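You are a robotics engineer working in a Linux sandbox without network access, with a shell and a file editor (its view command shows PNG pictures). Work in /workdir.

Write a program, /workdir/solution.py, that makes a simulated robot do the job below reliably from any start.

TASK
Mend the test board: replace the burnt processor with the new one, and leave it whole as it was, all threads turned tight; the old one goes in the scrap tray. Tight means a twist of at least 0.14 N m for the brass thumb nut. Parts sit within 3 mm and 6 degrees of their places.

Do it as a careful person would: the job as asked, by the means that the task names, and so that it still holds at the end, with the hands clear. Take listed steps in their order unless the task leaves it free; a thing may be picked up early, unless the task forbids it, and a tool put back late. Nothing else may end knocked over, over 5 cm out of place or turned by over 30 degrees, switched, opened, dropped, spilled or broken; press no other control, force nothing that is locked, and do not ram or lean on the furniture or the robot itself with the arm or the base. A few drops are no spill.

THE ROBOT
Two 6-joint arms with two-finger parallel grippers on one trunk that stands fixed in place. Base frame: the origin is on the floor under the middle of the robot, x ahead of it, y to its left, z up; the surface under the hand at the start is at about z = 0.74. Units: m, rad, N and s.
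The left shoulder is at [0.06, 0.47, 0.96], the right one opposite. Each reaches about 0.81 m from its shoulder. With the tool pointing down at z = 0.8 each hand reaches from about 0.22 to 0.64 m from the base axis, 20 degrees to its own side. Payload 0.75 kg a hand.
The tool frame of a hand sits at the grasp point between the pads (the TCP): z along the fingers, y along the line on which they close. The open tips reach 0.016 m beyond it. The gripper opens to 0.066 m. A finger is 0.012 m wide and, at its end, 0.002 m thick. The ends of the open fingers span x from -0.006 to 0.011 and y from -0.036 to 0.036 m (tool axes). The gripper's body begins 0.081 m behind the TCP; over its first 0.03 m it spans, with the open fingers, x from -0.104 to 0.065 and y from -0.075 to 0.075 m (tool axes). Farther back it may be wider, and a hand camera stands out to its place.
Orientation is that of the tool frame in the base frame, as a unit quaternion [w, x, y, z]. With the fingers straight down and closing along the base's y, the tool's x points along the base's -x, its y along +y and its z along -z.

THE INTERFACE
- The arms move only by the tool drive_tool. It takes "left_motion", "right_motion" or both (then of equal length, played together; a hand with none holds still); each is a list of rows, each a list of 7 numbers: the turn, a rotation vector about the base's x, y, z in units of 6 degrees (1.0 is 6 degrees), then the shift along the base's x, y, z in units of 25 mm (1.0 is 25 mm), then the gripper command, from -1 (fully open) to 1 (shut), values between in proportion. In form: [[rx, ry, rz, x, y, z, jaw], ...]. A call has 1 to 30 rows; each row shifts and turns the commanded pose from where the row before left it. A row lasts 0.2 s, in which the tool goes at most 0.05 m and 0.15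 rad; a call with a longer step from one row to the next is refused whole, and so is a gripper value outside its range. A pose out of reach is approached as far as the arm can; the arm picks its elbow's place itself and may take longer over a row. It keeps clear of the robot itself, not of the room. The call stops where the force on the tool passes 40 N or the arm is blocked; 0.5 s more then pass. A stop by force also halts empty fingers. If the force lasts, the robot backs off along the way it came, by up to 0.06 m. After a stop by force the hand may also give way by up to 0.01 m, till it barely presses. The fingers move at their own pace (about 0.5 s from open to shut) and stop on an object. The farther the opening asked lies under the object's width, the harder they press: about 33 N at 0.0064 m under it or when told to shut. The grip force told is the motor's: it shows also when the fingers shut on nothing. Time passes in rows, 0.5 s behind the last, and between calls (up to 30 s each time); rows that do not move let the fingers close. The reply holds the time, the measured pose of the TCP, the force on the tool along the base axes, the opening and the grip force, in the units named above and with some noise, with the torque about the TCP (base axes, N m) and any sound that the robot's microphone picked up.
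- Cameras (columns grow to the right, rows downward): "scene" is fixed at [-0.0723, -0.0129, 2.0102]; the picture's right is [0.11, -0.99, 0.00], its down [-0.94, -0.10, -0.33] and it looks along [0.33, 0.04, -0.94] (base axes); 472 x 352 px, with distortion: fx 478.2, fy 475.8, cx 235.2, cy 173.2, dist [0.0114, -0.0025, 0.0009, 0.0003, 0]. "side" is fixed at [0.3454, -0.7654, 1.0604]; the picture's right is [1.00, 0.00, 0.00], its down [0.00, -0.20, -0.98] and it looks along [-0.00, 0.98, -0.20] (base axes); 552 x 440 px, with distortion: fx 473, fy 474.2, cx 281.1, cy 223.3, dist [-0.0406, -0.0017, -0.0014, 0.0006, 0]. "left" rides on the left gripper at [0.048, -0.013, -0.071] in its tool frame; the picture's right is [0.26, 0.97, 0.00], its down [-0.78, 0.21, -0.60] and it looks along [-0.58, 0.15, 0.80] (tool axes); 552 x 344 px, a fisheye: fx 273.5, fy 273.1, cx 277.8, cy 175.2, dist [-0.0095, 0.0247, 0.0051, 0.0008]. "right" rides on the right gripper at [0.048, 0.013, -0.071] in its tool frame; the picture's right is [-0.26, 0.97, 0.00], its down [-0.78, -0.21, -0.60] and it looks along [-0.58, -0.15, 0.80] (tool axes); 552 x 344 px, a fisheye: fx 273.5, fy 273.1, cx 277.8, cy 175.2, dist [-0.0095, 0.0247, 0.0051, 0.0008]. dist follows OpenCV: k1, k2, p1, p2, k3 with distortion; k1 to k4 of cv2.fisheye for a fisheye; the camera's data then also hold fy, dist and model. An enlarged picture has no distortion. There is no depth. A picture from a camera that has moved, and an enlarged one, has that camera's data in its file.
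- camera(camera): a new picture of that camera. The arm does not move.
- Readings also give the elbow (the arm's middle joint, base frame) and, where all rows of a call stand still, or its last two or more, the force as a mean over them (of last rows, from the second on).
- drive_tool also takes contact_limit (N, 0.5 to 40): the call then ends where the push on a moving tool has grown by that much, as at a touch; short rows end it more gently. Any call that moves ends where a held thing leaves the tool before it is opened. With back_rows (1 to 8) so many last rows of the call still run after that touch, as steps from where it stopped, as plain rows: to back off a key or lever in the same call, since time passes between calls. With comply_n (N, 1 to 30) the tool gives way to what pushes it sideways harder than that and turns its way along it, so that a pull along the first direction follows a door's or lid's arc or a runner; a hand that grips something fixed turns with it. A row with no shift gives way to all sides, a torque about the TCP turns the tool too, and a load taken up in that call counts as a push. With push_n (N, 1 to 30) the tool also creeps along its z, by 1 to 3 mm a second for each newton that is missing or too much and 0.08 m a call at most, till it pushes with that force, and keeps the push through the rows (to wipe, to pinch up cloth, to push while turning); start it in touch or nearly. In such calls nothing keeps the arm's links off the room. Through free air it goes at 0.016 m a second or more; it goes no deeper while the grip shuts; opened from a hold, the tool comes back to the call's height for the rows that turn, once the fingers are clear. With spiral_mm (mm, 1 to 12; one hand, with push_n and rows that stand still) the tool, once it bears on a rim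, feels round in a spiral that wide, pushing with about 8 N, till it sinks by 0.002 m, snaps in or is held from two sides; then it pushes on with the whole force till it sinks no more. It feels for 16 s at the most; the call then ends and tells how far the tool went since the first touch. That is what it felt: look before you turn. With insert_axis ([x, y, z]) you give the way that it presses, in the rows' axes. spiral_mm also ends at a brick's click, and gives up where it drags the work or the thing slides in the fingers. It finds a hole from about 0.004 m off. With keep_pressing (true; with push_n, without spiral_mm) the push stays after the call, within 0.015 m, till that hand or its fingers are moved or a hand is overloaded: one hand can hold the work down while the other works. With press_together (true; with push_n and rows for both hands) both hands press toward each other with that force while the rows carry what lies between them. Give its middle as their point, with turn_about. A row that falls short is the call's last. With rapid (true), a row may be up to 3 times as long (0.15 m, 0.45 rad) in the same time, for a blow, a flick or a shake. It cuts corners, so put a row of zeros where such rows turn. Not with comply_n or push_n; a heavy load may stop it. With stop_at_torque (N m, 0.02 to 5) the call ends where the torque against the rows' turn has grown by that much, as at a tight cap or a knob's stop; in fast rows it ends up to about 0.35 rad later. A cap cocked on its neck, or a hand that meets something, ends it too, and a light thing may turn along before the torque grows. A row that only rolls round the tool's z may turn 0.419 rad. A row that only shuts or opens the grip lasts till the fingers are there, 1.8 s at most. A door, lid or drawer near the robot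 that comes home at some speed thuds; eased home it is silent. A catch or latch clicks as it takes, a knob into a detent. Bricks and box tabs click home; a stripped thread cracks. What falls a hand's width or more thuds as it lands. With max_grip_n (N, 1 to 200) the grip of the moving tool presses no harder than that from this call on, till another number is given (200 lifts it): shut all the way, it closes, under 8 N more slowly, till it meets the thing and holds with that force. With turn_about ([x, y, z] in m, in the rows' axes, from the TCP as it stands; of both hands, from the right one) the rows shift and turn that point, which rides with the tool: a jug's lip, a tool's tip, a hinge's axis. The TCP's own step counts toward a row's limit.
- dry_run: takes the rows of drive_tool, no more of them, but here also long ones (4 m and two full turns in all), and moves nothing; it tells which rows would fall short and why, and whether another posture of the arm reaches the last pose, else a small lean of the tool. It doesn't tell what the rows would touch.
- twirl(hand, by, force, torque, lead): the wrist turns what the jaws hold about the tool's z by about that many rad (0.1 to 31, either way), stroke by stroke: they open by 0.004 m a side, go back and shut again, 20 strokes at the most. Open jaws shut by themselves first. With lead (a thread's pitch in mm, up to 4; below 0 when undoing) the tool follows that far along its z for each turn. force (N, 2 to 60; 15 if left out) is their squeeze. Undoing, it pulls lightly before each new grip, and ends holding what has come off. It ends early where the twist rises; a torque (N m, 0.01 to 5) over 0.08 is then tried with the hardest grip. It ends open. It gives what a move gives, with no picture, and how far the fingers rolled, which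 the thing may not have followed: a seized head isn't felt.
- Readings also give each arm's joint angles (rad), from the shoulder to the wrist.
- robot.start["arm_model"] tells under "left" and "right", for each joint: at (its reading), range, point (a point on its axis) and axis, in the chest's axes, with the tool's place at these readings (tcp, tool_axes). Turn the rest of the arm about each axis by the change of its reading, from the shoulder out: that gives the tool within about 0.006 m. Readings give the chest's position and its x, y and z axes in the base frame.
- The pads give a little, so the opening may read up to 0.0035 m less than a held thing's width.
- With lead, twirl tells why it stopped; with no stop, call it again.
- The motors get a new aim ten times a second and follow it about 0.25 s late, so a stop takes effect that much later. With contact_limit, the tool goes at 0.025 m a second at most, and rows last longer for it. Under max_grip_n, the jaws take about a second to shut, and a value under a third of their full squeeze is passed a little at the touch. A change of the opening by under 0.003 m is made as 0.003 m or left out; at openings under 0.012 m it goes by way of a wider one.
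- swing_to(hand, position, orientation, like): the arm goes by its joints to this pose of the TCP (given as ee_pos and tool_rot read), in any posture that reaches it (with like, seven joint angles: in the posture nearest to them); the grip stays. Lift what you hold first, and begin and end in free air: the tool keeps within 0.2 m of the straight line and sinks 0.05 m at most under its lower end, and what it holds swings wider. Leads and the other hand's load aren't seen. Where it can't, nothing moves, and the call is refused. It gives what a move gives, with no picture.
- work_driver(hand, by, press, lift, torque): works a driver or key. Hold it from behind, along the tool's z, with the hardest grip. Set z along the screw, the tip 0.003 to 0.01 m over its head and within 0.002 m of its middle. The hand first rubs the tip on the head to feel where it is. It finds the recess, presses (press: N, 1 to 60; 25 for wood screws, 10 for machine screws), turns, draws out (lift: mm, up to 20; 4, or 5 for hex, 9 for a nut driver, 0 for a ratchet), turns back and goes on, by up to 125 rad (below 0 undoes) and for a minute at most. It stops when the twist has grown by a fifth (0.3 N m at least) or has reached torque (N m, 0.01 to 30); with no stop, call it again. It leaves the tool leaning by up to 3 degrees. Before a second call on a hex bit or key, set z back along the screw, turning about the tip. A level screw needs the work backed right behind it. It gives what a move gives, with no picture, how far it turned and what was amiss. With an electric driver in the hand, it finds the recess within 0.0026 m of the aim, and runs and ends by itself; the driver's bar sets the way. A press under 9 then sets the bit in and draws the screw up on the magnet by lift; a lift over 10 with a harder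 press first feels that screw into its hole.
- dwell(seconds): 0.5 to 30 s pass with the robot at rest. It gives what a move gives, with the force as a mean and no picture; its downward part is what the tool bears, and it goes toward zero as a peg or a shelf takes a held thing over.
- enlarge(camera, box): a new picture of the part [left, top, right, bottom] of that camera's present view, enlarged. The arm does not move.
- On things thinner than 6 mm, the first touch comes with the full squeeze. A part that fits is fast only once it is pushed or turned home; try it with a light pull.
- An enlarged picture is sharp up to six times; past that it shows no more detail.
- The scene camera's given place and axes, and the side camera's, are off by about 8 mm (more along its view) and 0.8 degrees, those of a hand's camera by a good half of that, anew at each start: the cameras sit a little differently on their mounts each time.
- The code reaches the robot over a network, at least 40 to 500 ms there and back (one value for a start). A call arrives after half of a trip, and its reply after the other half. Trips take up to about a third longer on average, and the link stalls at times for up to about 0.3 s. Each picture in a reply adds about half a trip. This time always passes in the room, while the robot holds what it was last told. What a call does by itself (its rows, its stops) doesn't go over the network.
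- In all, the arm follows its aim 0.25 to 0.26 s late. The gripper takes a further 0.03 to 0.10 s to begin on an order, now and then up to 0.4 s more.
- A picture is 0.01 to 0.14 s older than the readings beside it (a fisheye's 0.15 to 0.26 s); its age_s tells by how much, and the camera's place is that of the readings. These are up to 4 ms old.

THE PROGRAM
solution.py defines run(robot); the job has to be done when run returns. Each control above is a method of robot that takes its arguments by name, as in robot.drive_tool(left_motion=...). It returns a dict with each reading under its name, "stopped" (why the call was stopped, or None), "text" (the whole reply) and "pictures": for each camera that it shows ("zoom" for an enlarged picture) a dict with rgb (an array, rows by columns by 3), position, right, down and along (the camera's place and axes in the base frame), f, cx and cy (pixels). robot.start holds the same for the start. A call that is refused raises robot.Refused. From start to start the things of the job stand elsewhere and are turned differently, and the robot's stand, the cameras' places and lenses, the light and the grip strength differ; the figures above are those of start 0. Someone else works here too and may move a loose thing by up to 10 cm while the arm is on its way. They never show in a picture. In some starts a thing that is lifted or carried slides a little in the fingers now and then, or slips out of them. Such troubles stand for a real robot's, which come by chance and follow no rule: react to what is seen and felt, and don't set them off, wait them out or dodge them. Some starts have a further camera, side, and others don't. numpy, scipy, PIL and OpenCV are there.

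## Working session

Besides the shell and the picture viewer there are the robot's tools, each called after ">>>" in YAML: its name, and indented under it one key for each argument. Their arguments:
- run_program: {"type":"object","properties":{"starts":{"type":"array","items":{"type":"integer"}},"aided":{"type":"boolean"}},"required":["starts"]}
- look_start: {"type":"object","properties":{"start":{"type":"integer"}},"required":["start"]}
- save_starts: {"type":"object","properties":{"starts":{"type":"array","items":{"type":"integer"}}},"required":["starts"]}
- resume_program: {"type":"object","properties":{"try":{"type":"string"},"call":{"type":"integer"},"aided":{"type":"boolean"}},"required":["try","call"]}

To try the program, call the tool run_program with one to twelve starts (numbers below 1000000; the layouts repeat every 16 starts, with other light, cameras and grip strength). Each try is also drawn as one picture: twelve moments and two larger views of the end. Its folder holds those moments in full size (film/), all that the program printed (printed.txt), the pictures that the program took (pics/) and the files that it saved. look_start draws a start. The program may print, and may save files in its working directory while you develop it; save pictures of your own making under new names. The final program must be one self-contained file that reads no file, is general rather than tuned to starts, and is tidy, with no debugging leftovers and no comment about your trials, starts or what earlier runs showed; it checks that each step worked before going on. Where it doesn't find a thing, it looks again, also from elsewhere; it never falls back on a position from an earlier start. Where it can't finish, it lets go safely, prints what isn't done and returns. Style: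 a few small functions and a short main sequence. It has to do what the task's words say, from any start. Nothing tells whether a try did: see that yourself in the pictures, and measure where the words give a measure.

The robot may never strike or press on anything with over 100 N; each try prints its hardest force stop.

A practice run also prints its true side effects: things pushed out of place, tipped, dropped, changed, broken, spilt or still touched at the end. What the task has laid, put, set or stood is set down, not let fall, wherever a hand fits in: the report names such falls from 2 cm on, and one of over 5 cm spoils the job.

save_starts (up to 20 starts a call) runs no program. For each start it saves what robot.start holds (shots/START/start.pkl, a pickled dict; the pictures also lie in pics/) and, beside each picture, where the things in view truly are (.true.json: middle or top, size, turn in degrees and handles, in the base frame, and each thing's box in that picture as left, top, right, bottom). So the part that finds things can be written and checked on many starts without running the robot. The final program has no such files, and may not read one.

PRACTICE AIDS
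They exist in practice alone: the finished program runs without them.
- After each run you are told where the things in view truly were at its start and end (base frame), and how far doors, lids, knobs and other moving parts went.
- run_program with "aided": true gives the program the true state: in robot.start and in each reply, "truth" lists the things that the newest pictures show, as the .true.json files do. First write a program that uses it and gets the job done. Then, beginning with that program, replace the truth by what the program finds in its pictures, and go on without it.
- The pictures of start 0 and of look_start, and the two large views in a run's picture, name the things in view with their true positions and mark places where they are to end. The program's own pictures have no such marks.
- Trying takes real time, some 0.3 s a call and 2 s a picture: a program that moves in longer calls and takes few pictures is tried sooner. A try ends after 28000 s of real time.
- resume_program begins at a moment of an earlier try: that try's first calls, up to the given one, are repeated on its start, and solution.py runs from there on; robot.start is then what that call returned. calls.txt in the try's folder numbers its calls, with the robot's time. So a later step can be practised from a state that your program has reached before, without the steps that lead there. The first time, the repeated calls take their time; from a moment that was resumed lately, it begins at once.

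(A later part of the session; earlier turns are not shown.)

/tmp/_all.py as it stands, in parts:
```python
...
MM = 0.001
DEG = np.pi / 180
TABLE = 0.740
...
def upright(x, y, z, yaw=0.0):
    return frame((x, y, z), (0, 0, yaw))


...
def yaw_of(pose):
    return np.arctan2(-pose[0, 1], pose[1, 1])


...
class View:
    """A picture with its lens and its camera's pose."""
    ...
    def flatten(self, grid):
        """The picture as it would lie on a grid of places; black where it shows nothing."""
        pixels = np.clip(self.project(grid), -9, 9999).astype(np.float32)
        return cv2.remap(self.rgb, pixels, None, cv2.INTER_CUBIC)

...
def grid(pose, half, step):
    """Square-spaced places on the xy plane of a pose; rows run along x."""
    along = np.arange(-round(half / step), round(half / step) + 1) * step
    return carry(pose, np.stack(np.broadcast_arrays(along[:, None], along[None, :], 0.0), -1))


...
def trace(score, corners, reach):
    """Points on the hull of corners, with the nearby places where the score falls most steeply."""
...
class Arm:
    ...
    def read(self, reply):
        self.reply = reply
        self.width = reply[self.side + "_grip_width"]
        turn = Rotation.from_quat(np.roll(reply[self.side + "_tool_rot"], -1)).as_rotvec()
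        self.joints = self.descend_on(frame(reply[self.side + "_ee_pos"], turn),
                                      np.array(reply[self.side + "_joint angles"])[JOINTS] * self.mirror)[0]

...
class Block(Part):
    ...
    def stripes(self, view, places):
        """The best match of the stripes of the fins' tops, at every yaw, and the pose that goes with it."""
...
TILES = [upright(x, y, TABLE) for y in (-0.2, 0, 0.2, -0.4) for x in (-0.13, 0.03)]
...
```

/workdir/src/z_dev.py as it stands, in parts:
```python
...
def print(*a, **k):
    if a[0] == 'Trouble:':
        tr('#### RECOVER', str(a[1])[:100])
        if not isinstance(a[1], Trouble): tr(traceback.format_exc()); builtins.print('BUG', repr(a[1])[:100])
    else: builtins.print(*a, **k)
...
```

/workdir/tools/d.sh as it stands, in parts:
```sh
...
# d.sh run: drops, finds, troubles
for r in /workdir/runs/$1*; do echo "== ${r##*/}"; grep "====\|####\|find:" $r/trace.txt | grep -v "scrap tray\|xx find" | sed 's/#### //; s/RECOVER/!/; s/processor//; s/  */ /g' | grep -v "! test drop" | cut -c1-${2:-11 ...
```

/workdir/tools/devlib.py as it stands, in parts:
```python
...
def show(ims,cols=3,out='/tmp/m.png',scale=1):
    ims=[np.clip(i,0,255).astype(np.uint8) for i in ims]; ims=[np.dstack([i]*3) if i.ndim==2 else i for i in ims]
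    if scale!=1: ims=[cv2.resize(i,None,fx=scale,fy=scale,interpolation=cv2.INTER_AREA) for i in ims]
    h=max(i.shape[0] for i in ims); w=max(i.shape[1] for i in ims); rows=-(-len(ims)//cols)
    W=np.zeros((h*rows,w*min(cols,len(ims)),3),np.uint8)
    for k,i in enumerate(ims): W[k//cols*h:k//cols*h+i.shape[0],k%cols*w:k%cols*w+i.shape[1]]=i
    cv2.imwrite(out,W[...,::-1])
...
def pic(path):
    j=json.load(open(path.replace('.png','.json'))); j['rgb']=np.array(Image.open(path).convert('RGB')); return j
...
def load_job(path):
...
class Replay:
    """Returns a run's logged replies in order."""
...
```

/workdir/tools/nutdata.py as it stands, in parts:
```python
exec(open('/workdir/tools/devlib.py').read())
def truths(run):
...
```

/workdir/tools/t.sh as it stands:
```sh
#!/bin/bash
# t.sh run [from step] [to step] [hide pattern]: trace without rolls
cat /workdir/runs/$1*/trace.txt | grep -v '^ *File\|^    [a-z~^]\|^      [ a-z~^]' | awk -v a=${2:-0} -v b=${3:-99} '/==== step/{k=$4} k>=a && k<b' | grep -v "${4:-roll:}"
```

>>> run_program:
  starts: [48,49,50,53,54,56,58,61]
  aided: true

```text
start 48: the program ran to its end; ended at 1489 s after 1321 calls; force stops 0; side effects: none; picture: runs/051_start48/film.png
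truly, at the start (base frame, m): new processor middle [0.267, 0.008, 0.755], turned -86.0 degrees; finned aluminium block middle [0.412, 0.112, 0.78], turned -90.0 degrees; black clamp bar middle [0.412, 0.112, 0.773], turned -90.0 degrees; brass thumb nut middle [0.412, 0.172, 0.788], turned -90.0 degrees; brass thumb nut middle [0.412, 0.052, 0.788], turned -90.0 degrees; rig scrap top [0.437, -0.088, 0.744], turned -90.0 degrees; scrap tray middle [0.437, -0.088, 0.751], turned -90.0 degrees; pink chip rest middle [0.267, 0.008, 0.746], turned -86.0 degrees; pink chip rest middle [0.262, 0.317, 0.746], turned -90.0 degrees; disk caddy middle [0.387, -0.263, 0.745], turned -87.0 degrees; black blower middle [0.267, -0.265, 0.745], turned -98.0 degrees; swab tube middle [0.315, 0.507, 0.781], turned -90.0 degrees; copper heat pipe middle [0.497, -0.358, 0.753], turned -90.0 degrees; test board leaflet middle [0.689, 0.059, 0.873], turned -72.0 degrees; pink cooler rest middle [0.497, -0.36, 0.748], turned -90.0 degrees; blue main board middle [0.327, -0.41, 0.748], turned -88.0 degrees
truly, at the end (base frame, m): new processor middle [0.412, 0.112, 0.761], turned -90.0 degrees; finned aluminium block middle [0.412, 0.112, 0.78], turned -90.0 degrees; black clamp bar middle [0.412, 0.111, 0.774], turned -90.0 degrees; brass thumb nut middle [0.412, 0.172, 0.789], turned 164.0 degrees; brass thumb nut middle [0.412, 0.052, 0.789], turned 152.0 degrees; burnt processor middle [0.431, -0.092, 0.746], turned -89.0 degrees; rig scrap top [0.437, -0.088, 0.744], turned -90.0 degrees; scrap tray middle [0.437, -0.088, 0.751], turned -90.0 degrees; pink chip rest middle [0.267, 0.008, 0.746], turned -86.0 degrees; test board leaflet middle [0.689, 0.059, 0.873], turned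 -72.0 degrees; blue main board middle [0.327, -0.41, 0.748], turned -88.0 degrees; pink chip rest middle [0.262, 0.317, 0.746], turned -90.0 degrees; disk caddy middle [0.387, -0.263, 0.745], turned -87.0 degrees; black blower middle [0.267, -0.265, 0.745], turned -98.0 degrees; pink cooler rest middle [0.497, -0.36, 0.748], turned -90.0 degrees; copper heat pipe middle [0.497, -0.358, 0.753], turned -90.0 degrees
DONE

start 49: the program ran to its end; ended at 1323 s after 1101 calls; force stops 0; side effects: none; picture: runs/051_start49/film.png
truly, at the start (base frame, m): new processor middle [0.31, 0.062, 0.755], turned -91.0 degrees; finned aluminium block middle [0.412, 0.212, 0.78], turned -90.0 degrees; black clamp bar middle [0.412, 0.212, 0.773], turned -90.0 degrees; brass thumb nut middle [0.412, 0.272, 0.788], turned -90.0 degrees; brass thumb nut middle [0.412, 0.152, 0.788], turned -90.0 degrees; rig scrap top [0.424, 0.036, 0.744], turned 24.0 degrees; pink chip rest middle [0.31, 0.062, 0.746], turned -91.0 degrees; scrap tray middle [0.424, 0.036, 0.751], turned 24.0 degrees; disk caddy middle [0.387, -0.163, 0.745], turned -87.0 degrees; black blower middle [0.267, -0.165, 0.745], turned -98.0 degrees; pink chip rest middle [0.262, 0.417, 0.746], turned -90.0 degrees; test board leaflet middle [0.655, 0.116, 0.873], turned -88.0 degrees; copper heat pipe middle [0.497, -0.258, 0.753], turned -90.0 degrees; swab tube middle [0.315, 0.607, 0.781], turned -90.0 degrees; pink cooler rest middle [0.497, -0.26, 0.748], turned -90.0 degrees; blue main board middle [0.327, -0.31, 0.748], turned -88.0 degrees
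truly, at the end (base frame, m): new processor middle [0.412, 0.213, 0.761], turned -90.0 degrees; finned aluminium block middle [0.411, 0.213, 0.78], turned -90.0 degrees; black clamp bar middle [0.412, 0.212, 0.774], turned -90.0 degrees; brass thumb nut middle [0.412, 0.272, 0.789], turned -168.0 degrees; brass thumb nut middle [0.412, 0.152, 0.789], turned 129.0 degrees; burnt processor middle [0.417, 0.043, 0.746], turned -67.0 degrees; rig scrap top [0.424, 0.036, 0.744], turned 24.0 degrees; scrap tray middle [0.424, 0.036, 0.751], turned 24.0 degrees; pink chip rest middle [0.31, 0.062, 0.746], turned -91.0 degrees; test board leaflet middle [0.655, 0.116, 0.873], turned -88.0 degrees; pink chip rest middle [0.262, 0.417, 0.746], turned -90.0 degrees; disk caddy middle [0.387, -0.163, 0.745], turned -87.0 degrees; blue main board middle [0.327, -0.31, 0.748], turned -88.0 degrees; black blower middle [0.267, -0.165, 0.745], turned -98.0 degrees; copper heat pipe middle [0.497, -0.258, 0.753], turned -90.0 degrees; pink cooler rest middle [0.497, -0.26, 0.748], turned -90.0 degrees
DONE

start 50: the program ran to its end; ended at 1399 s after 1379 calls; force stops 0; side effects: none; picture: runs/051_start50/film.png
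truly, at the start (base frame, m): new processor middle [0.342, 0.041, 0.755], turned -93.0 degrees; finned aluminium block middle [0.462, 0.212, 0.78], turned -90.0 degrees; black clamp bar middle [0.462, 0.212, 0.773], turned -90.0 degrees; brass thumb nut middle [0.462, 0.272, 0.788], turned -90.0 degrees; brass thumb nut middle [0.462, 0.152, 0.788], turned -90.0 degrees; rig scrap top [0.487, 0.012, 0.744], turned -90.0 degrees; pink chip rest middle [0.342, 0.041, 0.746], turned -93.0 degrees; scrap tray middle [0.487, 0.012, 0.751], turned -90.0 degrees; black blower middle [0.317, -0.165, 0.745], turned -98.0 degrees; disk caddy middle [0.437, -0.163, 0.745], turned -87.0 degrees; pink chip rest middle [0.312, 0.417, 0.746], turned -90.0 degrees; swab tube middle [0.365, 0.607, 0.781], turned -90.0 degrees; copper heat pipe middle [0.547, -0.258, 0.753], turned -90.0 degrees; blue main board middle [0.377, -0.31, 0.748], turned -88.0 degrees; pink cooler rest middle [0.547, -0.26, 0.748], turned -90.0 degrees; green swab lid middle [0.365, 0.663, 0.748], turned -90.0 degrees
truly, at the end (base frame, m): new processor middle [0.462, 0.212, 0.761], turned -90.0 degrees; finned aluminium block middle [0.462, 0.212, 0.78], turned -90.0 degrees; black clamp bar middle [0.419, 0.422, 0.744], turned -82.0 degrees; brass thumb nut middle [0.34, 0.334, 0.75], turned 69.0 degrees; brass thumb nut middle [0.334, 0.103, 0.75], turned 60.0 degrees; burnt processor middle [0.478, 0.019, 0.746], turned -90.0 degrees; rig scrap top [0.487, 0.012, 0.744], turned -90.0 degrees; scrap tray middle [0.487, 0.012, 0.751], turned -90.0 degrees; test board leaflet middle [0.691, 0.194, 0.873], turned -91.0 degrees; pink chip rest middle [0.342, 0.041, 0.746], turned -93.0 degrees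; pink chip rest middle [0.312, 0.417, 0.746], turned -90.0 degrees; blue main board middle [0.377, -0.31, 0.748], turned -88.0 degrees; disk caddy middle [0.437, -0.163, 0.745], turned -87.0 degrees; black blower middle [0.317, -0.165, 0.745], turned -98.0 degrees; swab tube middle [0.365, 0.607, 0.781], turned -90.0 degrees; copper heat pipe middle [0.547, -0.258, 0.753], turned -90.0 degrees
FAILED at 6

start 53: the program ran to its end; ended at 1532 s after 1164 calls; force stops 0; side effects: rig sink is still touched; picture: runs/051_start53/film.png
truly, at the start (base frame, m): new processor middle [0.303, -0.056, 0.755], turned -69.0 degrees; finned aluminium block middle [0.412, 0.112, 0.78], turned -90.0 degrees; black clamp bar middle [0.412, 0.112, 0.773], turned -90.0 degrees; brass thumb nut middle [0.412, 0.172, 0.788], turned -90.0 degrees; brass thumb nut middle [0.412, 0.052, 0.788], turned -90.0 degrees; rig scrap top [0.408, -0.061, 0.744], turned -83.0 degrees; pink chip rest middle [0.303, -0.056, 0.746], turned -69.0 degrees; scrap tray middle [0.408, -0.061, 0.751], turned -83.0 degrees; disk caddy middle [0.387, -0.263, 0.745], turned -87.0 degrees; black blower middle [0.267, -0.265, 0.745], turned -98.0 degrees; pink chip rest middle [0.262, 0.317, 0.746], turned -90.0 degrees; test board leaflet middle [0.65, 0.011, 0.873], turned -104.0 degrees; swab tube middle [0.315, 0.507, 0.781], turned -90.0 degrees; copper heat pipe middle [0.497, -0.358, 0.753], turned -90.0 degrees; pink cooler rest middle [0.497, -0.36, 0.748], turned -90.0 degrees; green swab lid middle [0.315, 0.563, 0.748], turned -90.0 degrees
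truly, at the end (base frame, m): new processor middle [0.412, 0.112, 0.761], turned -90.0 degrees; finned aluminium block middle [0.258, 0.127, 0.783], turned -91.0 degrees; black clamp bar middle [0.398, 0.247, 0.754], turned -100.0 degrees; brass thumb nut middle [0.288, 0.228, 0.751], turned -90.0 degrees; brass thumb nut middle [0.284, 0.002, 0.75], turned 79.0 degrees; burnt processor middle [0.398, -0.049, 0.746], turned -85.0 degrees; rig scrap top [0.408, -0.061, 0.744], turned -83.0 degrees; pink chip rest middle [0.303, -0.056, 0.746], turned -69.0 degrees; pink chip rest middle [0.262, 0.317, 0.746], turned -90.0 degrees; scrap tray middle [0.408, -0.061, 0.751], turned -83.0 degrees; blue main board middle [0.327, -0.41, 0.748], turned -88.0 degrees; pink cooler rest middle [0.497, -0.36, 0.748], turned -90.0 degrees; black blower middle [0.267, -0.265, 0.745], turned -98.0 degrees; swab tube middle [0.315, 0.507, 0.781], turned -90.0 degrees; copper heat pipe middle [0.497, -0.358, 0.753], turned -90.0 degrees; disk caddy middle [0.387, -0.263, 0.745], turned -87.0 degrees
FAILED at 6

start 54: the program ran to its end; ended at 1802 s after 1335 calls; force stops 0; side effects: none; picture: runs/051_start54/film.png
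truly, at the start (base frame, m): new processor middle [0.311, -0.234, 0.755], turned -104.0 degrees; finned aluminium block middle [0.462, -0.038, 0.78], turned -90.0 degrees; black clamp bar middle [0.462, -0.038, 0.773], turned -90.0 degrees; brass thumb nut middle [0.462, 0.022, 0.788], turned -90.0 degrees; brass thumb nut middle [0.462, -0.098, 0.788], turned -90.0 degrees; rig scrap top [0.457, -0.213, 0.744], turned -103.0 degrees; pink chip rest middle [0.312, 0.167, 0.746], turned -90.0 degrees; pink chip rest middle [0.311, -0.234, 0.746], turned -104.0 degrees; scrap tray middle [0.457, -0.213, 0.751], turned -103.0 degrees; swab tube middle [0.365, 0.357, 0.781], turned -90.0 degrees; black blower middle [0.317, -0.415, 0.745], turned -98.0 degrees; disk caddy middle [0.437, -0.413, 0.745], turned -87.0 degrees; green swab lid middle [0.365, 0.413, 0.748], turned -90.0 degrees; copper heat pipe middle [0.547, -0.508, 0.753], turned -90.0 degrees
truly, at the end (base frame, m): new processor middle [0.462, -0.038, 0.761], turned -90.0 degrees; finned aluminium block middle [0.462, -0.038, 0.78], turned -90.0 degrees; black clamp bar middle [0.462, -0.037, 0.774], turned -91.0 degrees; brass thumb nut middle [0.462, 0.022, 0.789], turned -133.0 degrees; brass thumb nut middle [0.462, -0.098, 0.789], turned 126.0 degrees; burnt processor middle [0.448, -0.22, 0.746], turned -102.0 degrees; rig scrap top [0.457, -0.213, 0.744], turned -103.0 degrees; scrap tray middle [0.457, -0.213, 0.751], turned -103.0 degrees; pink chip rest middle [0.311, -0.234, 0.746], turned -104.0 degrees; test board leaflet middle [0.742, -0.147, 0.873], turned -92.0 degrees; pink chip rest middle [0.312, 0.167, 0.746], turned -90.0 degrees; disk caddy middle [0.437, -0.413, 0.745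], turned -87.0 degrees; black blower middle [0.317, -0.415, 0.745], turned -98.0 degrees; copper heat pipe middle [0.547, -0.508, 0.753], turned -90.0 degrees; pink cooler rest middle [0.547, -0.51, 0.748], turned -90.0 degrees
DONE

start 56: the program ran to its end; ended at 1367 s after 1198 calls; force stops 0; side effects: none; picture: runs/051_start56/film.png
truly, at the start (base frame, m): new processor middle [0.294, 0.01, 0.755], turned -100.0 degrees; finned aluminium block middle [0.412, 0.162, 0.78], turned -90.0 degrees; black clamp bar middle [0.412, 0.162, 0.773], turned -90.0 degrees; brass thumb nut middle [0.412, 0.222, 0.788], turned -90.0 degrees; brass thumb nut middle [0.412, 0.102, 0.788], turned -90.0 degrees; rig scrap top [0.437, -0.038, 0.744], turned -90.0 degrees; pink chip rest middle [0.294, 0.01, 0.746], turned -100.0 degrees; scrap tray middle [0.437, -0.038, 0.751], turned -90.0 degrees; disk caddy middle [0.387, -0.213, 0.745], turned -87.0 degrees; black blower middle [0.267, -0.215, 0.745], turned -98.0 degrees; pink chip rest middle [0.262, 0.367, 0.746], turned -90.0 degrees; copper heat pipe middle [0.497, -0.308, 0.753], turned -90.0 degrees; swab tube middle [0.315, 0.557, 0.781], turned -90.0 degrees; pink cooler rest middle [0.497, -0.31, 0.748], turned -90.0 degrees; test board leaflet middle [0.69, 0.202, 0.873], turned -75.0 degrees; blue main board middle [0.327, -0.36, 0.748], turned -88.0 degrees
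truly, at the end (base frame, m): new processor middle [0.412, 0.162, 0.761], turned -90.0 degrees; finned aluminium block middle [0.412, 0.162, 0.78], turned -90.0 degrees; black clamp bar middle [0.412, 0.155, 0.788], turned -90.0 degrees; brass thumb nut middle [0.291, 0.282, 0.75], turned 62.0 degrees; brass thumb nut middle [0.456, 0.04, 0.751], turned 169.0 degrees; burnt processor middle [0.431, -0.03, 0.746], turned -94.0 degrees; rig scrap top [0.437, -0.038, 0.744], turned -90.0 degrees; pink chip rest middle [0.294, 0.01, 0.746], turned -100.0 degrees; scrap tray middle [0.437, -0.038, 0.751], turned -90.0 degrees; pink chip rest middle [0.262, 0.367, 0.746], turned -90.0 degrees; test board leaflet middle [0.69, 0.202, 0.873], turned -75.0 degrees; blue main board middle [0.327, -0.36, 0.748], turned -88.0 degrees; disk caddy middle [0.387, -0.213, 0.745], turned -87.0 degrees; pink cooler rest middle [0.497, -0.31, 0.748], turned -90.0 degrees; black blower middle [0.267, -0.215, 0.745], turned -98.0 degrees; right lid hinge middle [0.597, -0.415, 0.766], turned -85.0 degrees
FAILED at 6

start 58: the program ran to its end; ended at 1309 s after 827 calls; force stops 0; side effects: none; picture: runs/051_start58/film.png
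truly, at the start (base frame, m): new processor middle [0.315, -0.034, 0.755], turned -96.0 degrees; finned aluminium block middle [0.462, 0.062, 0.78], turned -90.0 degrees; black clamp bar middle [0.462, 0.062, 0.773], turned -90.0 degrees; brass thumb nut middle [0.462, 0.122, 0.788], turned -90.0 degrees; brass thumb nut middle [0.462, 0.002, 0.788], turned -90.0 degrees; rig scrap top [0.487, -0.138, 0.744], turned -90.0 degrees; pink chip rest middle [0.315, -0.034, 0.746], turned -96.0 degrees; scrap tray middle [0.487, -0.138, 0.751], turned -90.0 degrees; black blower middle [0.317, -0.315, 0.745], turned -98.0 degrees; disk caddy middle [0.437, -0.313, 0.745], turned -87.0 degrees; pink chip rest middle [0.312, 0.267, 0.746], turned -90.0 degrees; copper heat pipe middle [0.547, -0.408, 0.753], turned -90.0 degrees; blue main board middle [0.377, -0.46, 0.748], turned -88.0 degrees; swab tube middle [0.365, 0.457, 0.781], turned -90.0 degrees; pink cooler rest middle [0.547, -0.41, 0.748], turned -90.0 degrees
truly, at the end (base frame, m): new processor middle [0.462, 0.062, 0.761], turned -91.0 degrees; finned aluminium block middle [0.463, 0.248, 0.773], turned 88.0 degrees; black clamp bar middle [0.463, 0.263, 0.744], turned 87.0 degrees; brass thumb nut middle [0.343, 0.183, 0.75], turned 63.0 degrees; brass thumb nut middle [0.336, 0.024, 0.75], turned 44.0 degrees; burnt processor middle [0.478, -0.14, 0.746], turned 89.0 degrees; rig scrap top [0.487, -0.138, 0.744], turned -90.0 degrees; pink chip rest middle [0.312, 0.267, 0.746], turned -90.0 degrees; swab tube middle [0.365, 0.457, 0.781], turned -90.0 degrees; test board leaflet middle [0.72, 0.113, 0.873], turned -90.0 degrees; blue main board middle [0.377, -0.46, 0.748], turned -88.0 degrees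; green swab lid middle [0.365, 0.513, 0.748], turned -90.0 degrees; yellow dusting brush middle [0.365, 0.57, 0.785], turned -90.0 degrees; black blower middle [0.317, -0.315, 0.745], turned -98.0 degrees; pink chip rest middle [0.315, -0.034, 0.746], turned -96.0 degrees; white cleaning caddy middle [0.55, 0.59, 0.754], turned -90.0 degrees
FAILED at 6

start 61: the program ran to its end; ended at 949 s after 737 calls; force stops 0; side effects: none; picture: runs/051_start61/film.png
truly, at the start (base frame, m): new processor middle [0.278, -0.009, 0.755], turned -59.0 degrees; finned aluminium block middle [0.362, 0.212, 0.78], turned -90.0 degrees; black clamp bar middle [0.362, 0.212, 0.773], turned -90.0 degrees; brass thumb nut middle [0.362, 0.272, 0.788], turned -90.0 degrees; brass thumb nut middle [0.362, 0.152, 0.788], turned -90.0 degrees; rig scrap top [0.387, 0.012, 0.744], turned -90.0 degrees; scrap tray middle [0.387, 0.012, 0.751], turned -90.0 degrees; pink chip rest middle [0.278, -0.009, 0.746], turned -59.0 degrees; disk caddy middle [0.337, -0.163, 0.745], turned -87.0 degrees; swab tube middle [0.265, 0.607, 0.781], turned -90.0 degrees; test board leaflet middle [0.601, 0.12, 0.873], turned -84.0 degrees; pink chip rest middle [0.212, 0.417, 0.746], turned -90.0 degrees; black blower middle [0.217, -0.165, 0.745], turned -98.0 degrees; copper heat pipe middle [0.447, -0.258, 0.753], turned -90.0 degrees; green swab lid middle [0.265, 0.663, 0.748], turned -90.0 degrees; pink cooler rest middle [0.447, -0.26, 0.748], turned -90.0 degrees
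truly, at the end (base frame, m): new processor middle [0.362, 0.212, 0.761], turned -90.0 degrees; finned aluminium block middle [0.359, 0.369, 0.757], turned -90.0 degrees; black clamp bar middle [0.359, 0.37, 0.75], turned -89.0 degrees; brass thumb nut middle [0.249, 0.084, 0.75], turned -89.0 degrees; brass thumb nut middle [0.301, 0.076, 0.75], turned 71.0 degrees; burnt processor middle [0.38, 0.021, 0.746], turned -90.0 degrees; rig scrap top [0.387, 0.012, 0.744], turned -90.0 degrees; blue main board middle [0.277, -0.31, 0.748], turned -88.0 degrees; pink chip rest middle [0.212, 0.417, 0.746], turned -90.0 degrees; right lid hinge middle [0.547, -0.365, 0.766], turned -85.0 degrees; pink cooler rest middle [0.447, -0.26, 0.748], turned -90.0 degrees; copper heat pipe middle [0.447, -0.258, 0.753], turned -90.0 degrees; left lid hinge middle [0.547, -0.295, 0.766], turned -95.0 degrees; disk caddy middle [0.337, -0.163, 0.745], turned -87.0 degrees
FAILED at 6
```

```bash
cd /workdir; cat > tools/e.sh <<'EOF'
#!/bin/bash
# e.sh run: drops and troubles
for r in /workdir/runs/$1*; do echo "== ${r##*/}"; grep "====\|####" $r/trace.txt | sed 's/#### //; s/RECOVER/!/; s/processor//; s/  */ /g; s/==== step/s/; s/\[ /[/; s/\.[0-9]*//g; s/DROP/D/; s/the //g' | grep -v "! test drop" | cut -c1-${2:-130} | awk '/ s [0-9]+$/{s=$3; next} {k=$0; sub(/^ *[0-9]+ /,"",k); if (k==last) {printf "+"; next}; last=k; printf "\ns%s%s", s, $0}'; echo; done
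EOF
chmod +x tools/e.sh; tools/e.sh 051
```

```text
== 051_start48

s3 330 D finned block from [0 173 27] y-0 t0 w0 T:(0,174,0 y2 t0) T:(-1,175,6 y2 t0)
s4 378 D burnt from [8 -94 53] y-0 t10 w0 T:(13,-96,0 y-3 t26) 
s4 412 ! something is in way at burnt +++
s4 584 ! fingers missed burnt 
s4 640 ! something is in way at burnt ++
s6 920 D finned block from [-2 104 50] y1 t0 w0 T:(-5,110,0 y-15 t14) T:(-5,110,0 y-15 t13)
== 051_start49

s4 407 D burnt from [6 -168 35] y23 t0 w0 T:(5,-169,4 y23 t0) 
s5 446 D new from [-87 -132 27] y-1 t1 w0 T:(-83,-124,0 y2 t22) 
s7 630 D left nut from [-18 73 57] y0 t0 w0 T:(-39,119,0 y33 t180) (-132,-89,0 y170 t0) 
== 051_start50

s3 343 D finned block from [-1 92 56 ] y0 t0 w0 T:(9,102,0 y2 t20) T:(9,93,0 y2 t16)
s4 450 D burnt from [5 -96 48] y-0 t2 w0 T:(8,-95,0 y0 t28) 
s4 487 ! something is in way at burnt 
s6 696 ! clamp bar does not sit in its place+++++++++
== 051_start53

s1 152 D left nut from [-20 69 57] y0 t2 w0 T:(-40,70,10 y178 t90) (0,-60,38 y0 t0) 
s3 401 D finned block from [-1 70 55] y0 t0 w0 T:(-5,98,0 y-7 t29) T:(-6,86,0 y-7 t22)
s3 427 ! finned block is not at its last place
s4 473 D burnt from [-12 -161 39] y6 t8 w0 T:(-14,-161,4 y5 t0) 
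s5 515 D new from [-100 -162 26] y20 t1 w0 T:(-101,-161,13 y20 t0) 
s6 601 ! finned block is not at its last place
s6 665 D finned block from [-3 9 54] y-1 t4 w0 T:(-6,-1,21 y21 t7) T:(-14,135,0 y-10 t91)
s6 742 ! clamp bar does not sit in its place+
s6 860 ! clamp bar is not as it should be+++++
== 051_start54

s1 156 D left nut from [-12 71 58] y-0 t4 w0 T:(-102,144,0 y100 t180) (0,-60,38 y0 t0) 
s3 351 ! stopped in row 11 (right hand): held thing left tool; commanded pose is now measured
s3 399 ! fingers missed finned block
s4 432 ! fingers missed burnt 
s6 587 ! something is in way at finned block+++
s6 760 D finned block from [-10 1 47] y-0 t1 w0 T:(-9,2,23 y0 t7) T:(-10,0,32 y0 t7)
s6 800 ! something is in way at finned block
== 051_start56

s1 152 D left nut from [-121 121 26] y0 t0 w0 T:(-121,120,0 y152 t0) (0,-60,38 y0 t0) 
s2 284 D right nut from [-24 -66 55] y-67 t1 w0 T:(-121,120,0 y152 t0) (44,-122,-4 y259 t90) 
s4 394 D burnt from [18 -190 38] y-0 t8 w0 T:(19,-192,4 y-4 t0) 
s6 496 D finned block from [-2 35 55] y-0 t0 w0 T:(0,18,23 y7 t8) T:(0,14,20 y8 t12)
s6 579 ! clamp bar does not sit in its place++++++++
== 051_start58

s3 352 D finned block from [0 0 23] y0 t0 w57 T:(0,0,23 y0 t1) T:(0,0,29 y0 t1)
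s4 407 D burnt from [-151 -15 33] y-0 t0 w0 T:(-151,-17,-2 y-4 t29) 
s5 545 D new from [-116 -77 25] y-5 t0 w0 T:(-116,-78,0 y-4 t21) 
s6 630 ! finned block is not at its last place+++++++++
== 051_start61

s1 167 D left nut from [-49 -20 70] y-153 t1 w0 T:(-49,-21,14 y1 t0) (0,-60,38 y0 t0) 
s3 388 D finned block from [-2 158 35] y0 t0 w0 T:(-3,157,0 y0 t0) T:(-3,158,6 y1 t0)
s5 489 D new from [-82 -226 27] y31 t0 w0 T:(-82,-225,13 y31 t0) 
s6 566 ! stopped in row 20 (left hand): arm was blocked (arm near robot's body); commanded pose i
s6 585 ! finned block is not at its last place++++++++
```

```bash
cd /workdir && tools/t.sh 051_start61 6 7 | cut -c1-210 | head -16;  tools/t.sh 051_start58 3 4 | cut -c1-210 | head -20; tools/t.sh 051_start54 6 7 | cut -c1-250 | head -22
```

```text
 559 ==== step 6
 564 find: finned block [-267.5  239.5    0. ] y-49.4 t0.0 T:(-3,157,0 y0 t0)
 565    !! [drive_tool] stopped in row 20 (left hand): the arm was blocked (arm near the robot's body); the comman left hand out of reach, approached as far as the arm can=row 20 (row 20: the arm would meet the
 566    xx drive: stopped in row 20 (left hand): the arm was blocked (arm near the robot's body); the commanded pose is now the measured one
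 566 #### RECOVER stopped in row 20 (left hand): the arm was blocked (arm near the robot's body); the commanded pose i
 570 find: finned block [-290.5  220.5    0. ] y-50.9 t0.0 T:(-3,157,0 y0 t0)
 571    !! [drive_tool] None left hand out of reach, approached as far as the arm can=row 11 (row 11: the arm would meet the robot's body; short by 0.017 m and 0.14 rad)
 576    !! [drive_tool] None left hand out of reach, approached as far as the arm can=row 1 (row 1: the arm would meet the robot's body; short by 0.009 m and 0.017 rad)
 581    !! [drive_tool] None left hand out of reach, approached as far as the arm can=row 1 (row 1: the arm would meet the robot's body; short by 0.003 m and 0.052 rad)
 585 #### RECOVER the finned block is not at its last place
 589 find: finned block [-324.   192.5    0. ] y-49.4 t0.0 T:(-3,157,0 y0 t0)
 590    !! [drive_tool] None left hand out of reach, approached as far as the arm can=row 13 (row 13: the arm would meet the robot's body; short by 0.015 m and 0.105 rad)
 595    !! [drive_tool] None left hand out of reach, approached as far as the arm can=row 1 (row 1: the arm would meet the robot's body; short by 0.008 m and 0.0 rad)
 600    !! [drive_tool] None left hand out of reach, approached as far as the arm can=row 1 (row 1: the arm would meet the robot's body; short by 0.009 m and 0.105 rad)
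 604 #### RECOVER the finned block is not at its last place
 608 find: finned block [-344.5  175.     0. ] y-50.9 t0.0 T:(-3,157,0 y0 t0)
 313 ==== step 3
 318 find: finned block [ 0.5  1.5 23. ] y-0.0 t0.0 T:(0,1,23 y0 t0)
 319 set_aside: finned block [  0.5 195.    0. ] y-0.0 t0.0
 325 fit: finned block [ 1.1  0.1 23.4] y-0.0 t0.7 d[0.2 0.2 0.4] m1.00 T:(0,1,23 y0 t0)
 331 fit: finned block [ 0.9  0.2 23.5] y0.0 t0.6 d[-0.2  0.2  0.1] m0.99 T:(0,1,23 y0 t0)
 338 trim: 7 calls, miss [-0.3 -0.  -1.9]
 348 sink: -1.5,1.7,18.8 -0.7,0.8,13.7 -0.4,0.5,13.2 -0.2,0.1,12.4 -0.6,0.5,10.6 -1.1,1.2,7.3 -0.2,-0.3,4.4 0.3,-0.7,4.2 0.1,-0.5,1.4 -0.1,-0.3,0.9 F3.1
 348 lower: l [ 0.8 -2.6 56.4] y-90.0 t179.4 F[ 0.7 -0.5  3.1] w65.9 g0.0 off [-0.1 -0.3  0.9]
 349 close_on: l [ 0.9 -2.4 55.9] y-90.0 t179.1 F[-13.1  11.9   3.2] w57.2 g32.9
 352 #### DROP finned block from [ 0.7  0.2 23.5] y0.0 t0.0 w57  T:(0,0,23 y0 t1)  T:(0,0,29 y0 t1)
 353 #### RECOVER test drop
 363 sink: 0.5,0.4,39.4 0.6,1.3,38.9 0.7,2.2,37.6 0.8,5.0,34.9 1.0,4.9,34.9 1.2,4.2,33.8 1.6,4.1,33.9 F19.4
 372 find: finned block [ 10.3 200.1   0. ] y6.4 t0.0 T:(1,186,0 y178 t109)
 551 ==== step 6
 555 find: finned block [-112.6   41.9    0. ] y0.1 t0.0 T:(-108,41,0 y0 t17)
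 561 fit: finned block [-104.    40.7    8.1] y0.3 t16.5 d[9.8 1.7 8.1] m1.00 T:(-108,41,0 y0 t17)
 567 fit: finned block [-103.8   41.1    8.3] y0.3 t16.8 d[0.2 0.4 0.2] m0.99 T:(-108,41,0 y0 t17)
 574 trim: 7 calls, miss [-0.4 -0.1  0.2]
 587 sink: -0.5,-0.5,38.2 -0.5,-0.4,36.5 -1.0,-0.8,32.9 -0.2,-0.7,30.4 0.5,0.8,29.0 0.4,0.1,28.4 0.1,-0.4,26.9 -0.1,-0.5,24.5 -0.3,-0.2,22.6 -0.6,-1.0,19.5 -0.5,-0.6,18.4 -0.4,-0.2,18.5 -0.3,0.1,18.5 F10.9
 587    xx lower: something is in the way at the finned block
 587 #### RECOVER something is in the way at the finned block
 596 find: finned block [-112.3   41.6    0. ] y0.3 t0.0 T:(-108,41,0 y0 t17)
 602 fit: finned block [-103.9   41.8    9.5] y0.0 t17.0 d[9.5 1.  2.2] m0.98 T:(-108,41,0 y0 t17)
 608 fit: finned block [-104.4   41.5    8.9] y0.0 t16.6 d[-0.5 -0.3 -0.6] m0.97 T:(-108,41,0 y0 t17)
 623 sink: -0.2,-1.2,37.3 -0.7,-1.9,33.7 -0.8,-0.9,30.6 0.1,1.4,30.6 0.2,1.5,28.9 -0.4,0.3,27.2 -0.8,-0.4,24.2 -0.2,-0.4,22.7 -0.5,-1.2,18.9 -0.4,-1.1,18.9 -0.3,-1.0,18.9 0.0,-0.2,19.0 F11.6
 623    xx lower: something is in the way at the finned block
 623 #### RECOVER something is in the way at the finned block
 632 find: finned block [-112.2   42.     0. ] y0.0 t0.0 T:(-108,42,0 y0 t17)
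 633 set_aside: finned block [-184.  -27.    0.] y-0.0 t0.0
 639 fit: finned block [-113.2   41.4    5.1] y-0.1 t16.4 d[9.  0.6 5.1] m0.63 T:(-108,42,0 y0 t17)
 639 fit: finned block [-113.2   25.4    5.1] y-0.1 t16.5 d[  9.1 -15.4   5.1] m0.50 T:(-108,42,0 y0 t17)
 639 fit: finned block [-113.4   52.6    4.7] y-0.1 t15.9 d[ 8.8 11.8  4.7] m0.50 T:(-108,42,0 y0 t17)
 639 fit: finned block [-119.5   40.5   -6.4] y-0.2 t16.7 d[ 2.8 -0.3 -6.4] m0.59 T:(-108,42,0 y0 t17)
 639 fit: finned block [-120.4   44.4    3.9] y-0.8 t27.4 d[1.8 3.6 3.9] m0.23 T:(-108,42,0 y0 t17)
 639 fit: finned block [-122.5   45.5   16.4] y0.2 t2.5 d[-0.2  1.1  2.4] m0.45 T:(-108,42,0 y0 t17)
```

```bash
cd /workdir && cat > tools/pics.py <<'EOF'
import sys
exec(open('/workdir/tools/devlib.py').read())
ims=[]; S=int(os.environ.get('S',330))
for a in sys.argv[1:]:
    if 'start' in a: r=Replay(a,0); continue
    k=min(r.files,key=lambda m:abs(m-int(a))); im=pic(r.files[k])['rgb']; im=cv2.resize(im,None,fx=S/max(im.shape),fy=S/max(im.shape),interpolation=cv2.INTER_AREA); cv2.putText(im,str(k),(3,14),0,.5,(0,255,0)); ims.append(im)
show(ims,int(os.environ.get('C',4)))
EOF
python3 tools/pics.py 051_start61 560 574 579 584 051_start58 360 612 620 629
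```

```text
(no output)
```

View /tmp/m.png

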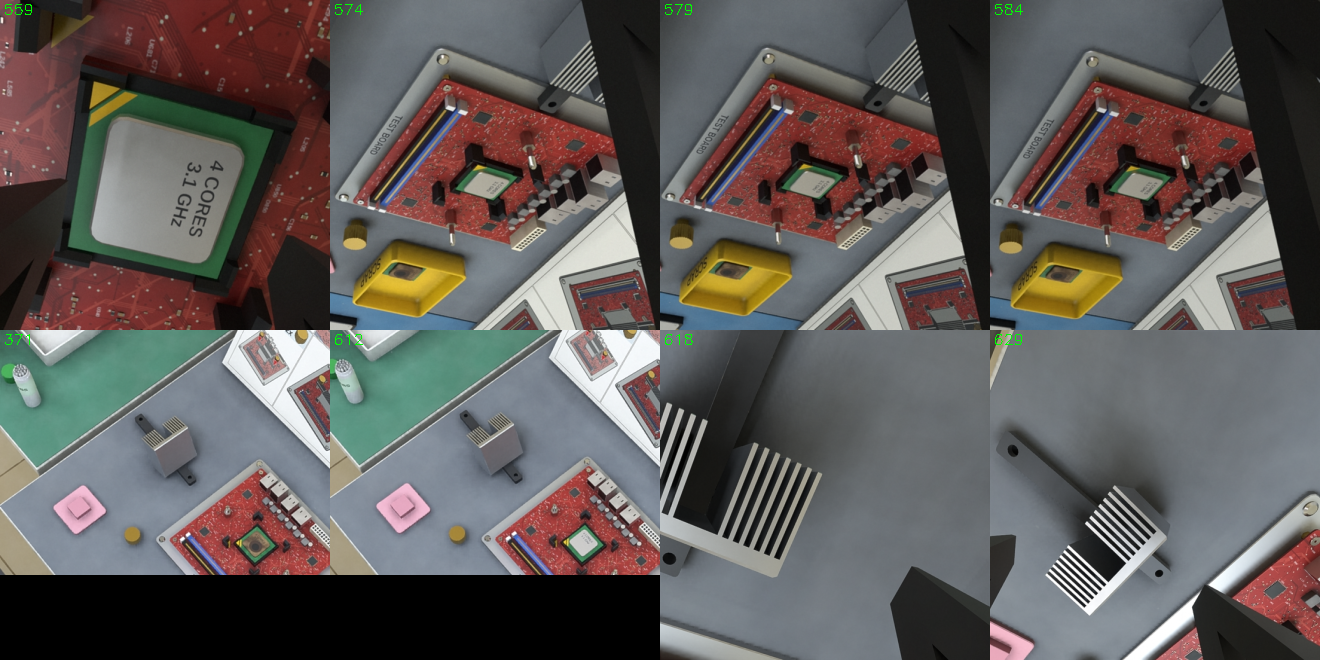

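```bash
cd /workdir && tools/t.sh 051_start61 3 4 | cut -c1-170 | tail -3; tools/t.sh 051_start56 6 7 | grep "clamp\|####\|lower" | cut -c1-170 | head -14; echo; tools/t.sh 051_start50 3 7 | grep "clamp\|####\|block" | cut -c1-170 | head -30;  python3 tools/pics.py 051_start61 396 397 051_start56 504 530 536 578 051_start50 352 380
```

```text
 388 #### DROP finned block from [ -2.6 158.8  35.2] y0.1 t0.3 w0  T:(-3,157,0 y0 t0)  T:(-3,158,6 y1 t0)
 389 #### RECOVER test drop
 402 find: finned block [-227.5  273.     0. ] y3.1 t0.0 T:(-3,157,0 y0 t0)
 486 lower: l [  0.7 191.2  31.9] y-90.0 t179.6 F[-2.3  1.   2.8] w65.7 g0.0 off [-0.8  0.6  0.3]
 490 fit: clamp bar [ -0.2 193.2  30.8] y0.9 t0.9 d[ 0.7  0.1 -0.1] m0.62 T:(-1,193,32 y0 t0)
 496 #### DROP finned block from [-2.5 35.5 55.2] y-0.3 t0.6 w0  T:(0,18,23 y7 t8)  T:(0,14,20 y8 t12)
 497 #### RECOVER test drop
 540 lower: l [-3.9 14.5 59.8] y-83.2 t172.1 F[-0.8  1.5  4.2] w65.7 g0.1 off [-0.7  1.3  0.5]
 544 fit: clamp bar [-5.5 19.9 65.3] y7.1 t8.2 d[-0.4  0.5 -0. ] m0.43 T:(-4,13,54 y7 t9)
 565 lower: l [-0.3 -1.1 66. ] y-90.0 t179.6 F[ 0.7 -1.3  2.1] w57.4 g33.2 off [-0.1  0.5  0.4]
 572 lower: l [ 0.8 -1.5 55.3] y-90.1 t179.3 F[ 0.  -0.7  8.9] w57.4 g33.1 off [ 1.  -0.5  0.7]
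 579 fit: clamp bar [ 0.7 -1.6 42.4] y0.3 t0.7 d[ 0.7 -1.6 13.4] m0.60 T:(0,-7,44 y0 t0)
 579 #### RECOVER the clamp bar does not sit in its place
 611 lower: l [ 0.5 -3.9 56.4] y-90.0 t179.8 F[-0.8  0.3  3.3] w66.0 g0.1 off [-0.3 -0.4  1. ]
 615 fit: clamp bar [ 0.1  0.3 54.1] y-0.1 t0.9 d[ 0.9 -0.1 -0.1] m0.31 T:(0,-7,55 y0 t0)
 639 lower: l [-1.3 -2.6 65.8] y-90.0 t178.3 F[0.3 0.9 2.7] w57.4 g33.3 off [-1.4  1.2 -1.3]
 645 lower: l [ 0.6 -4.1 56.5] y-90.1 t179.5 F[-6.2  6.2 11.2] w57.4 g33.9 off [ 0.6 -0.1  0.4]

 312 find: finned block [ 0.5  0.5 23. ] y-0.0 t0.0 T:(0,0,23 y0 t0)
 313 set_aside: finned block [  0.5 195.    0. ] y-0.0 t0.0
 319 fit: finned block [ 0.3 -0.5 23.3] y0.3 t0.7 d[ 0.2 -0.2  0.3] m1.00 T:(0,0,23 y0 t0)
 325 fit: finned block [ 0.1 -0.3 23.3] y0.3 t0.6 d[-0.2  0.2  0.1] m0.99 T:(0,0,23 y0 t0)
 339 fit: finned block [-0.4  0.5 48.5] y0.1 t0.3 d[ 0.  -0.1 -0.3] m0.95 T:(-1,1,49 y0 t0)
 343 #### DROP finned block from [-1.5 92.  56. ] y0.2 t0.2 w0  T:(9,102,0 y2 t20)  T:(9,93,0 y2 t16)
 344 #### RECOVER test drop
 352 find: finned block [12.7 98.5  0. ] y7.6 t0.0 T:(9,102,0 y2 t20)
 353 set_aside: finned block [-61. 195.   0.] y-0.0 t0.0
 359 fit: finned block [13.2 99.5  2.4] y4.8 t10.1 d[ 2.1 -4.6  2.4] m0.58 T:(9,102,0 y2 t20)
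 359 fit: finned block [ 14.2 103.5   0.6] y9.2 t12.2 d[ 3.1 -0.7  0.6] m0.48 T:(9,102,0 y2 t20)
 359 fit: finned block [ 13.7 104.5   0. ] y5.8 t8.7 d[2.6 0.3 0. ] m0.51 T:(9,102,0 y2 t20)
 359 fit: finned block [ 8.8 99.2  5.3] y4.7 t28.4 d[-2.3 -4.9  5.3] m0.25 T:(9,102,0 y2 t20)
 359 fit: finned block [ 11.6 101.4  -1.9] y5.8 t23.2 d[ 0.5 -2.7 -1.9] m0.36 T:(9,102,0 y2 t20)
 359 fit: finned block [  1.6 108.   25.9] y8.2 t12.0 d[-7.6  0.9 11.9] m0.45 T:(9,102,0 y2 t20)
 359 fit: finned block [ 15.2 102.7  13.9] y4.0 t13.2 d[ 6.1 -4.4 -0.1] m0.43 T:(9,102,0 y2 t20)
 359 fit: finned block [ 12.7 108.5   4.6] y1.8 t36.2 d[ 3.6  1.4 -9.4] m0.48 T:(9,102,0 y2 t20)
 359 fit: finned block [  5.8 111.6  24.3] y8.0 t25.2 d[-3.4  4.5 10.3] m0.24 T:(9,102,0 y2 t20)
 359 fit: finned block [ 12.7 104.2  22.9] y7.2 t33.8 d[ 3.6 -2.9  8.9] m0.22 T:(9,102,0 y2 t20)
 359 fit: finned block [  6.1 100.   -6.1] y8.2 t10.7 d[-7.  -1.2  7.9] m0.28 T:(9,102,0 y2 t20)
 359 fit: finned block [  3.8 101.8   0.8] y4.8 t18.4 d[-9.2  0.6 14.8] m0.40 T:(9,102,0 y2 t20)
 359 fit: finned block [ 12.1 101.6 -11.1] y7.7 t23.8 d[-0.9  0.4  2.9] m0.23 T:(9,102,0 y2 t20)
 359 fit: finned block [ 6.1 99.2  4.8] y5.6 t31.9 d[-6.9 -2.  18.8] m0.24 T:(9,102,0 y2 t20)
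 359 fit: finned block [ 16.9 104.9   2.5] y6.7 t32.6 d[ 3.9  3.7 16.5] m0.36 T:(9,102,0 y2 t20)
 359 fit: finned block [ -1.2 109.4  33.4] y6.9 t14.3 d[-8.4 -0.5  5.4] m0.37 T:(9,102,0 y2 t20)
 359 fit: finned block [ 11.5 107.4  27.5] y6.0 t14.8 d[ 4.4 -2.6 -0.5] m0.28 T:(9,102,0 y2 t20)
 359 fit: finned block [  9.9 108.3  25.7] y7.9 t23.7 d[ 2.8 -1.6 -2.3] m0.21 T:(9,102,0 y2 t20)
 359 fit: finned block [ 13.1 106.5  13.2] y7.8 t16.4 d[  6.   -3.4 -14.8] m0.31 T:(9,102,0 y2 t20)
 359 fit: finned block [  2.  108.5  21.2] y7.7 t13.1 d[-5.2 -1.5 -6.8] m0.27 T:(9,102,0 y2 t20)
 359 fit: finned block [  4.5 111.1  40.9] y7.4 t3.0 d[-0.7 -1.8 -1.1] m0.27 T:(9,102,0 y2 t20)
```

View /tmp/m.png

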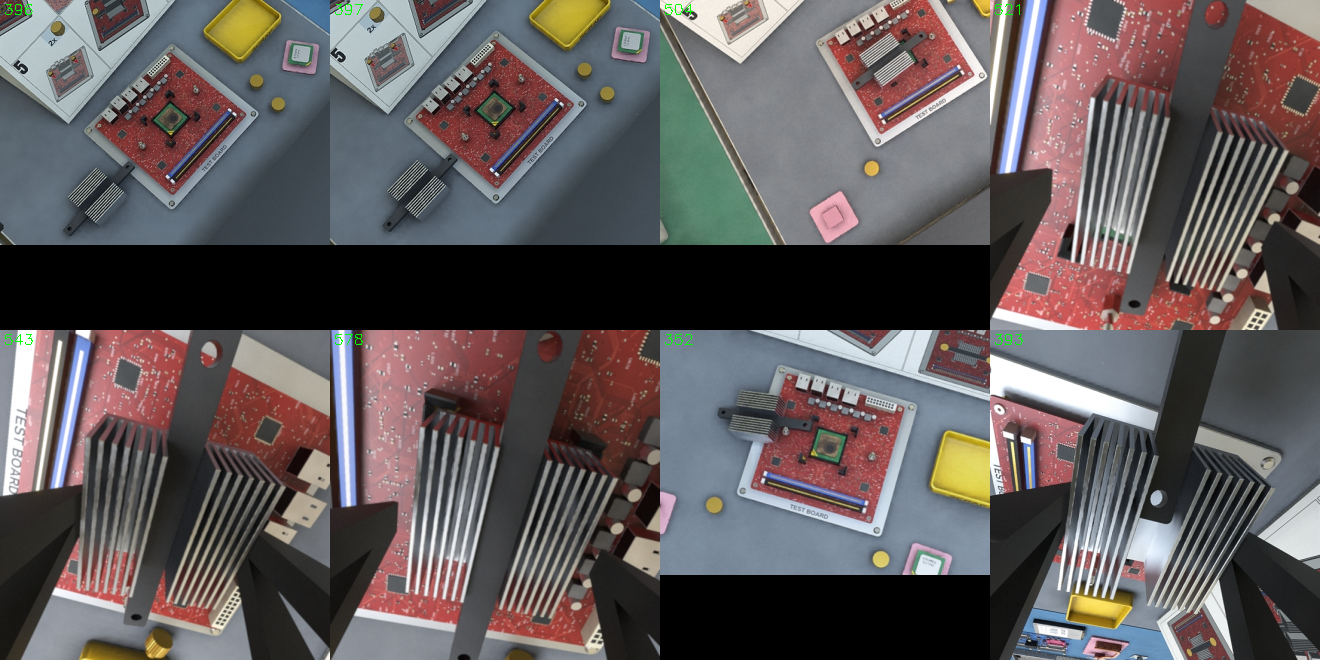

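```bash
cd /workdir && cat > /tmp/t.py <<'EOF'
exec(open('/workdir/tools/devlib.py').read())
import time
job=load_job('runs/051_start61/s3.pkl'); r=Replay('051_start61',0); b=job.block
def sv(n):
    v=View(pic(r.files[n]),job.bench.gain); v.pose=job.bench.shift@v.pose; return v
print([k for k in r.files if 385<k<405])
ims=[]
for n,t in zip(range(396,403),[upright(0,0,.79),upright(0,0,TABLE),*TILES]):
    t0=time.time(); s,p=b.stripes(sv(n),grid(t,.14,.0005)); print(n,round(s,2),p[:3,3]/MM,yaw_of(p)/DEG,time.time()-t0)
for n in (396,397,400,401):
    s,p=b.stripes(sv(n),grid(upright(0,.157,TABLE),.06,.0005)); print(n,round(s,2),p[:3,3]/MM,yaw_of(p)/DEG)
    ims.append(sv(n).flatten(grid(upright(0,.157,.774),.08,.0005)))
show(ims,4)
EOF
python3 /tmp/t.py
```

```text
[396, 397, 398, 399, 400, 401, 402, 403, 404]
396 0.21 [ 84.  -94.5 790. ] 6.0 0.8358168601989746
397 0.26 [-97.  -32.5 740. ] -0.0 0.7925119400024414
398 0.18 [-185.5 -193.   740. ] -0.0 0.8006374835968018
399 0.24 [  25.5 -121.5  740. ] -90.0 0.7901012897491455
400 0.25 [-97.  -33.5 740. ] -0.0 0.8783936500549316
401 0.2 [107. -79. 740.] 6.0 0.8069159984588623
402 0.64 [-228.   272.5  740. ] -0.0 0.7904446125030518
396 0.83 [ -3.  157.5 740. ] -0.0
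397 0.83 [ -3.  157.5 740. ] -0.0
400 0.81 [ -3.  157.5 740. ] -0.0
401 0.84 [ -3.  157.5 740. ] -0.0
```

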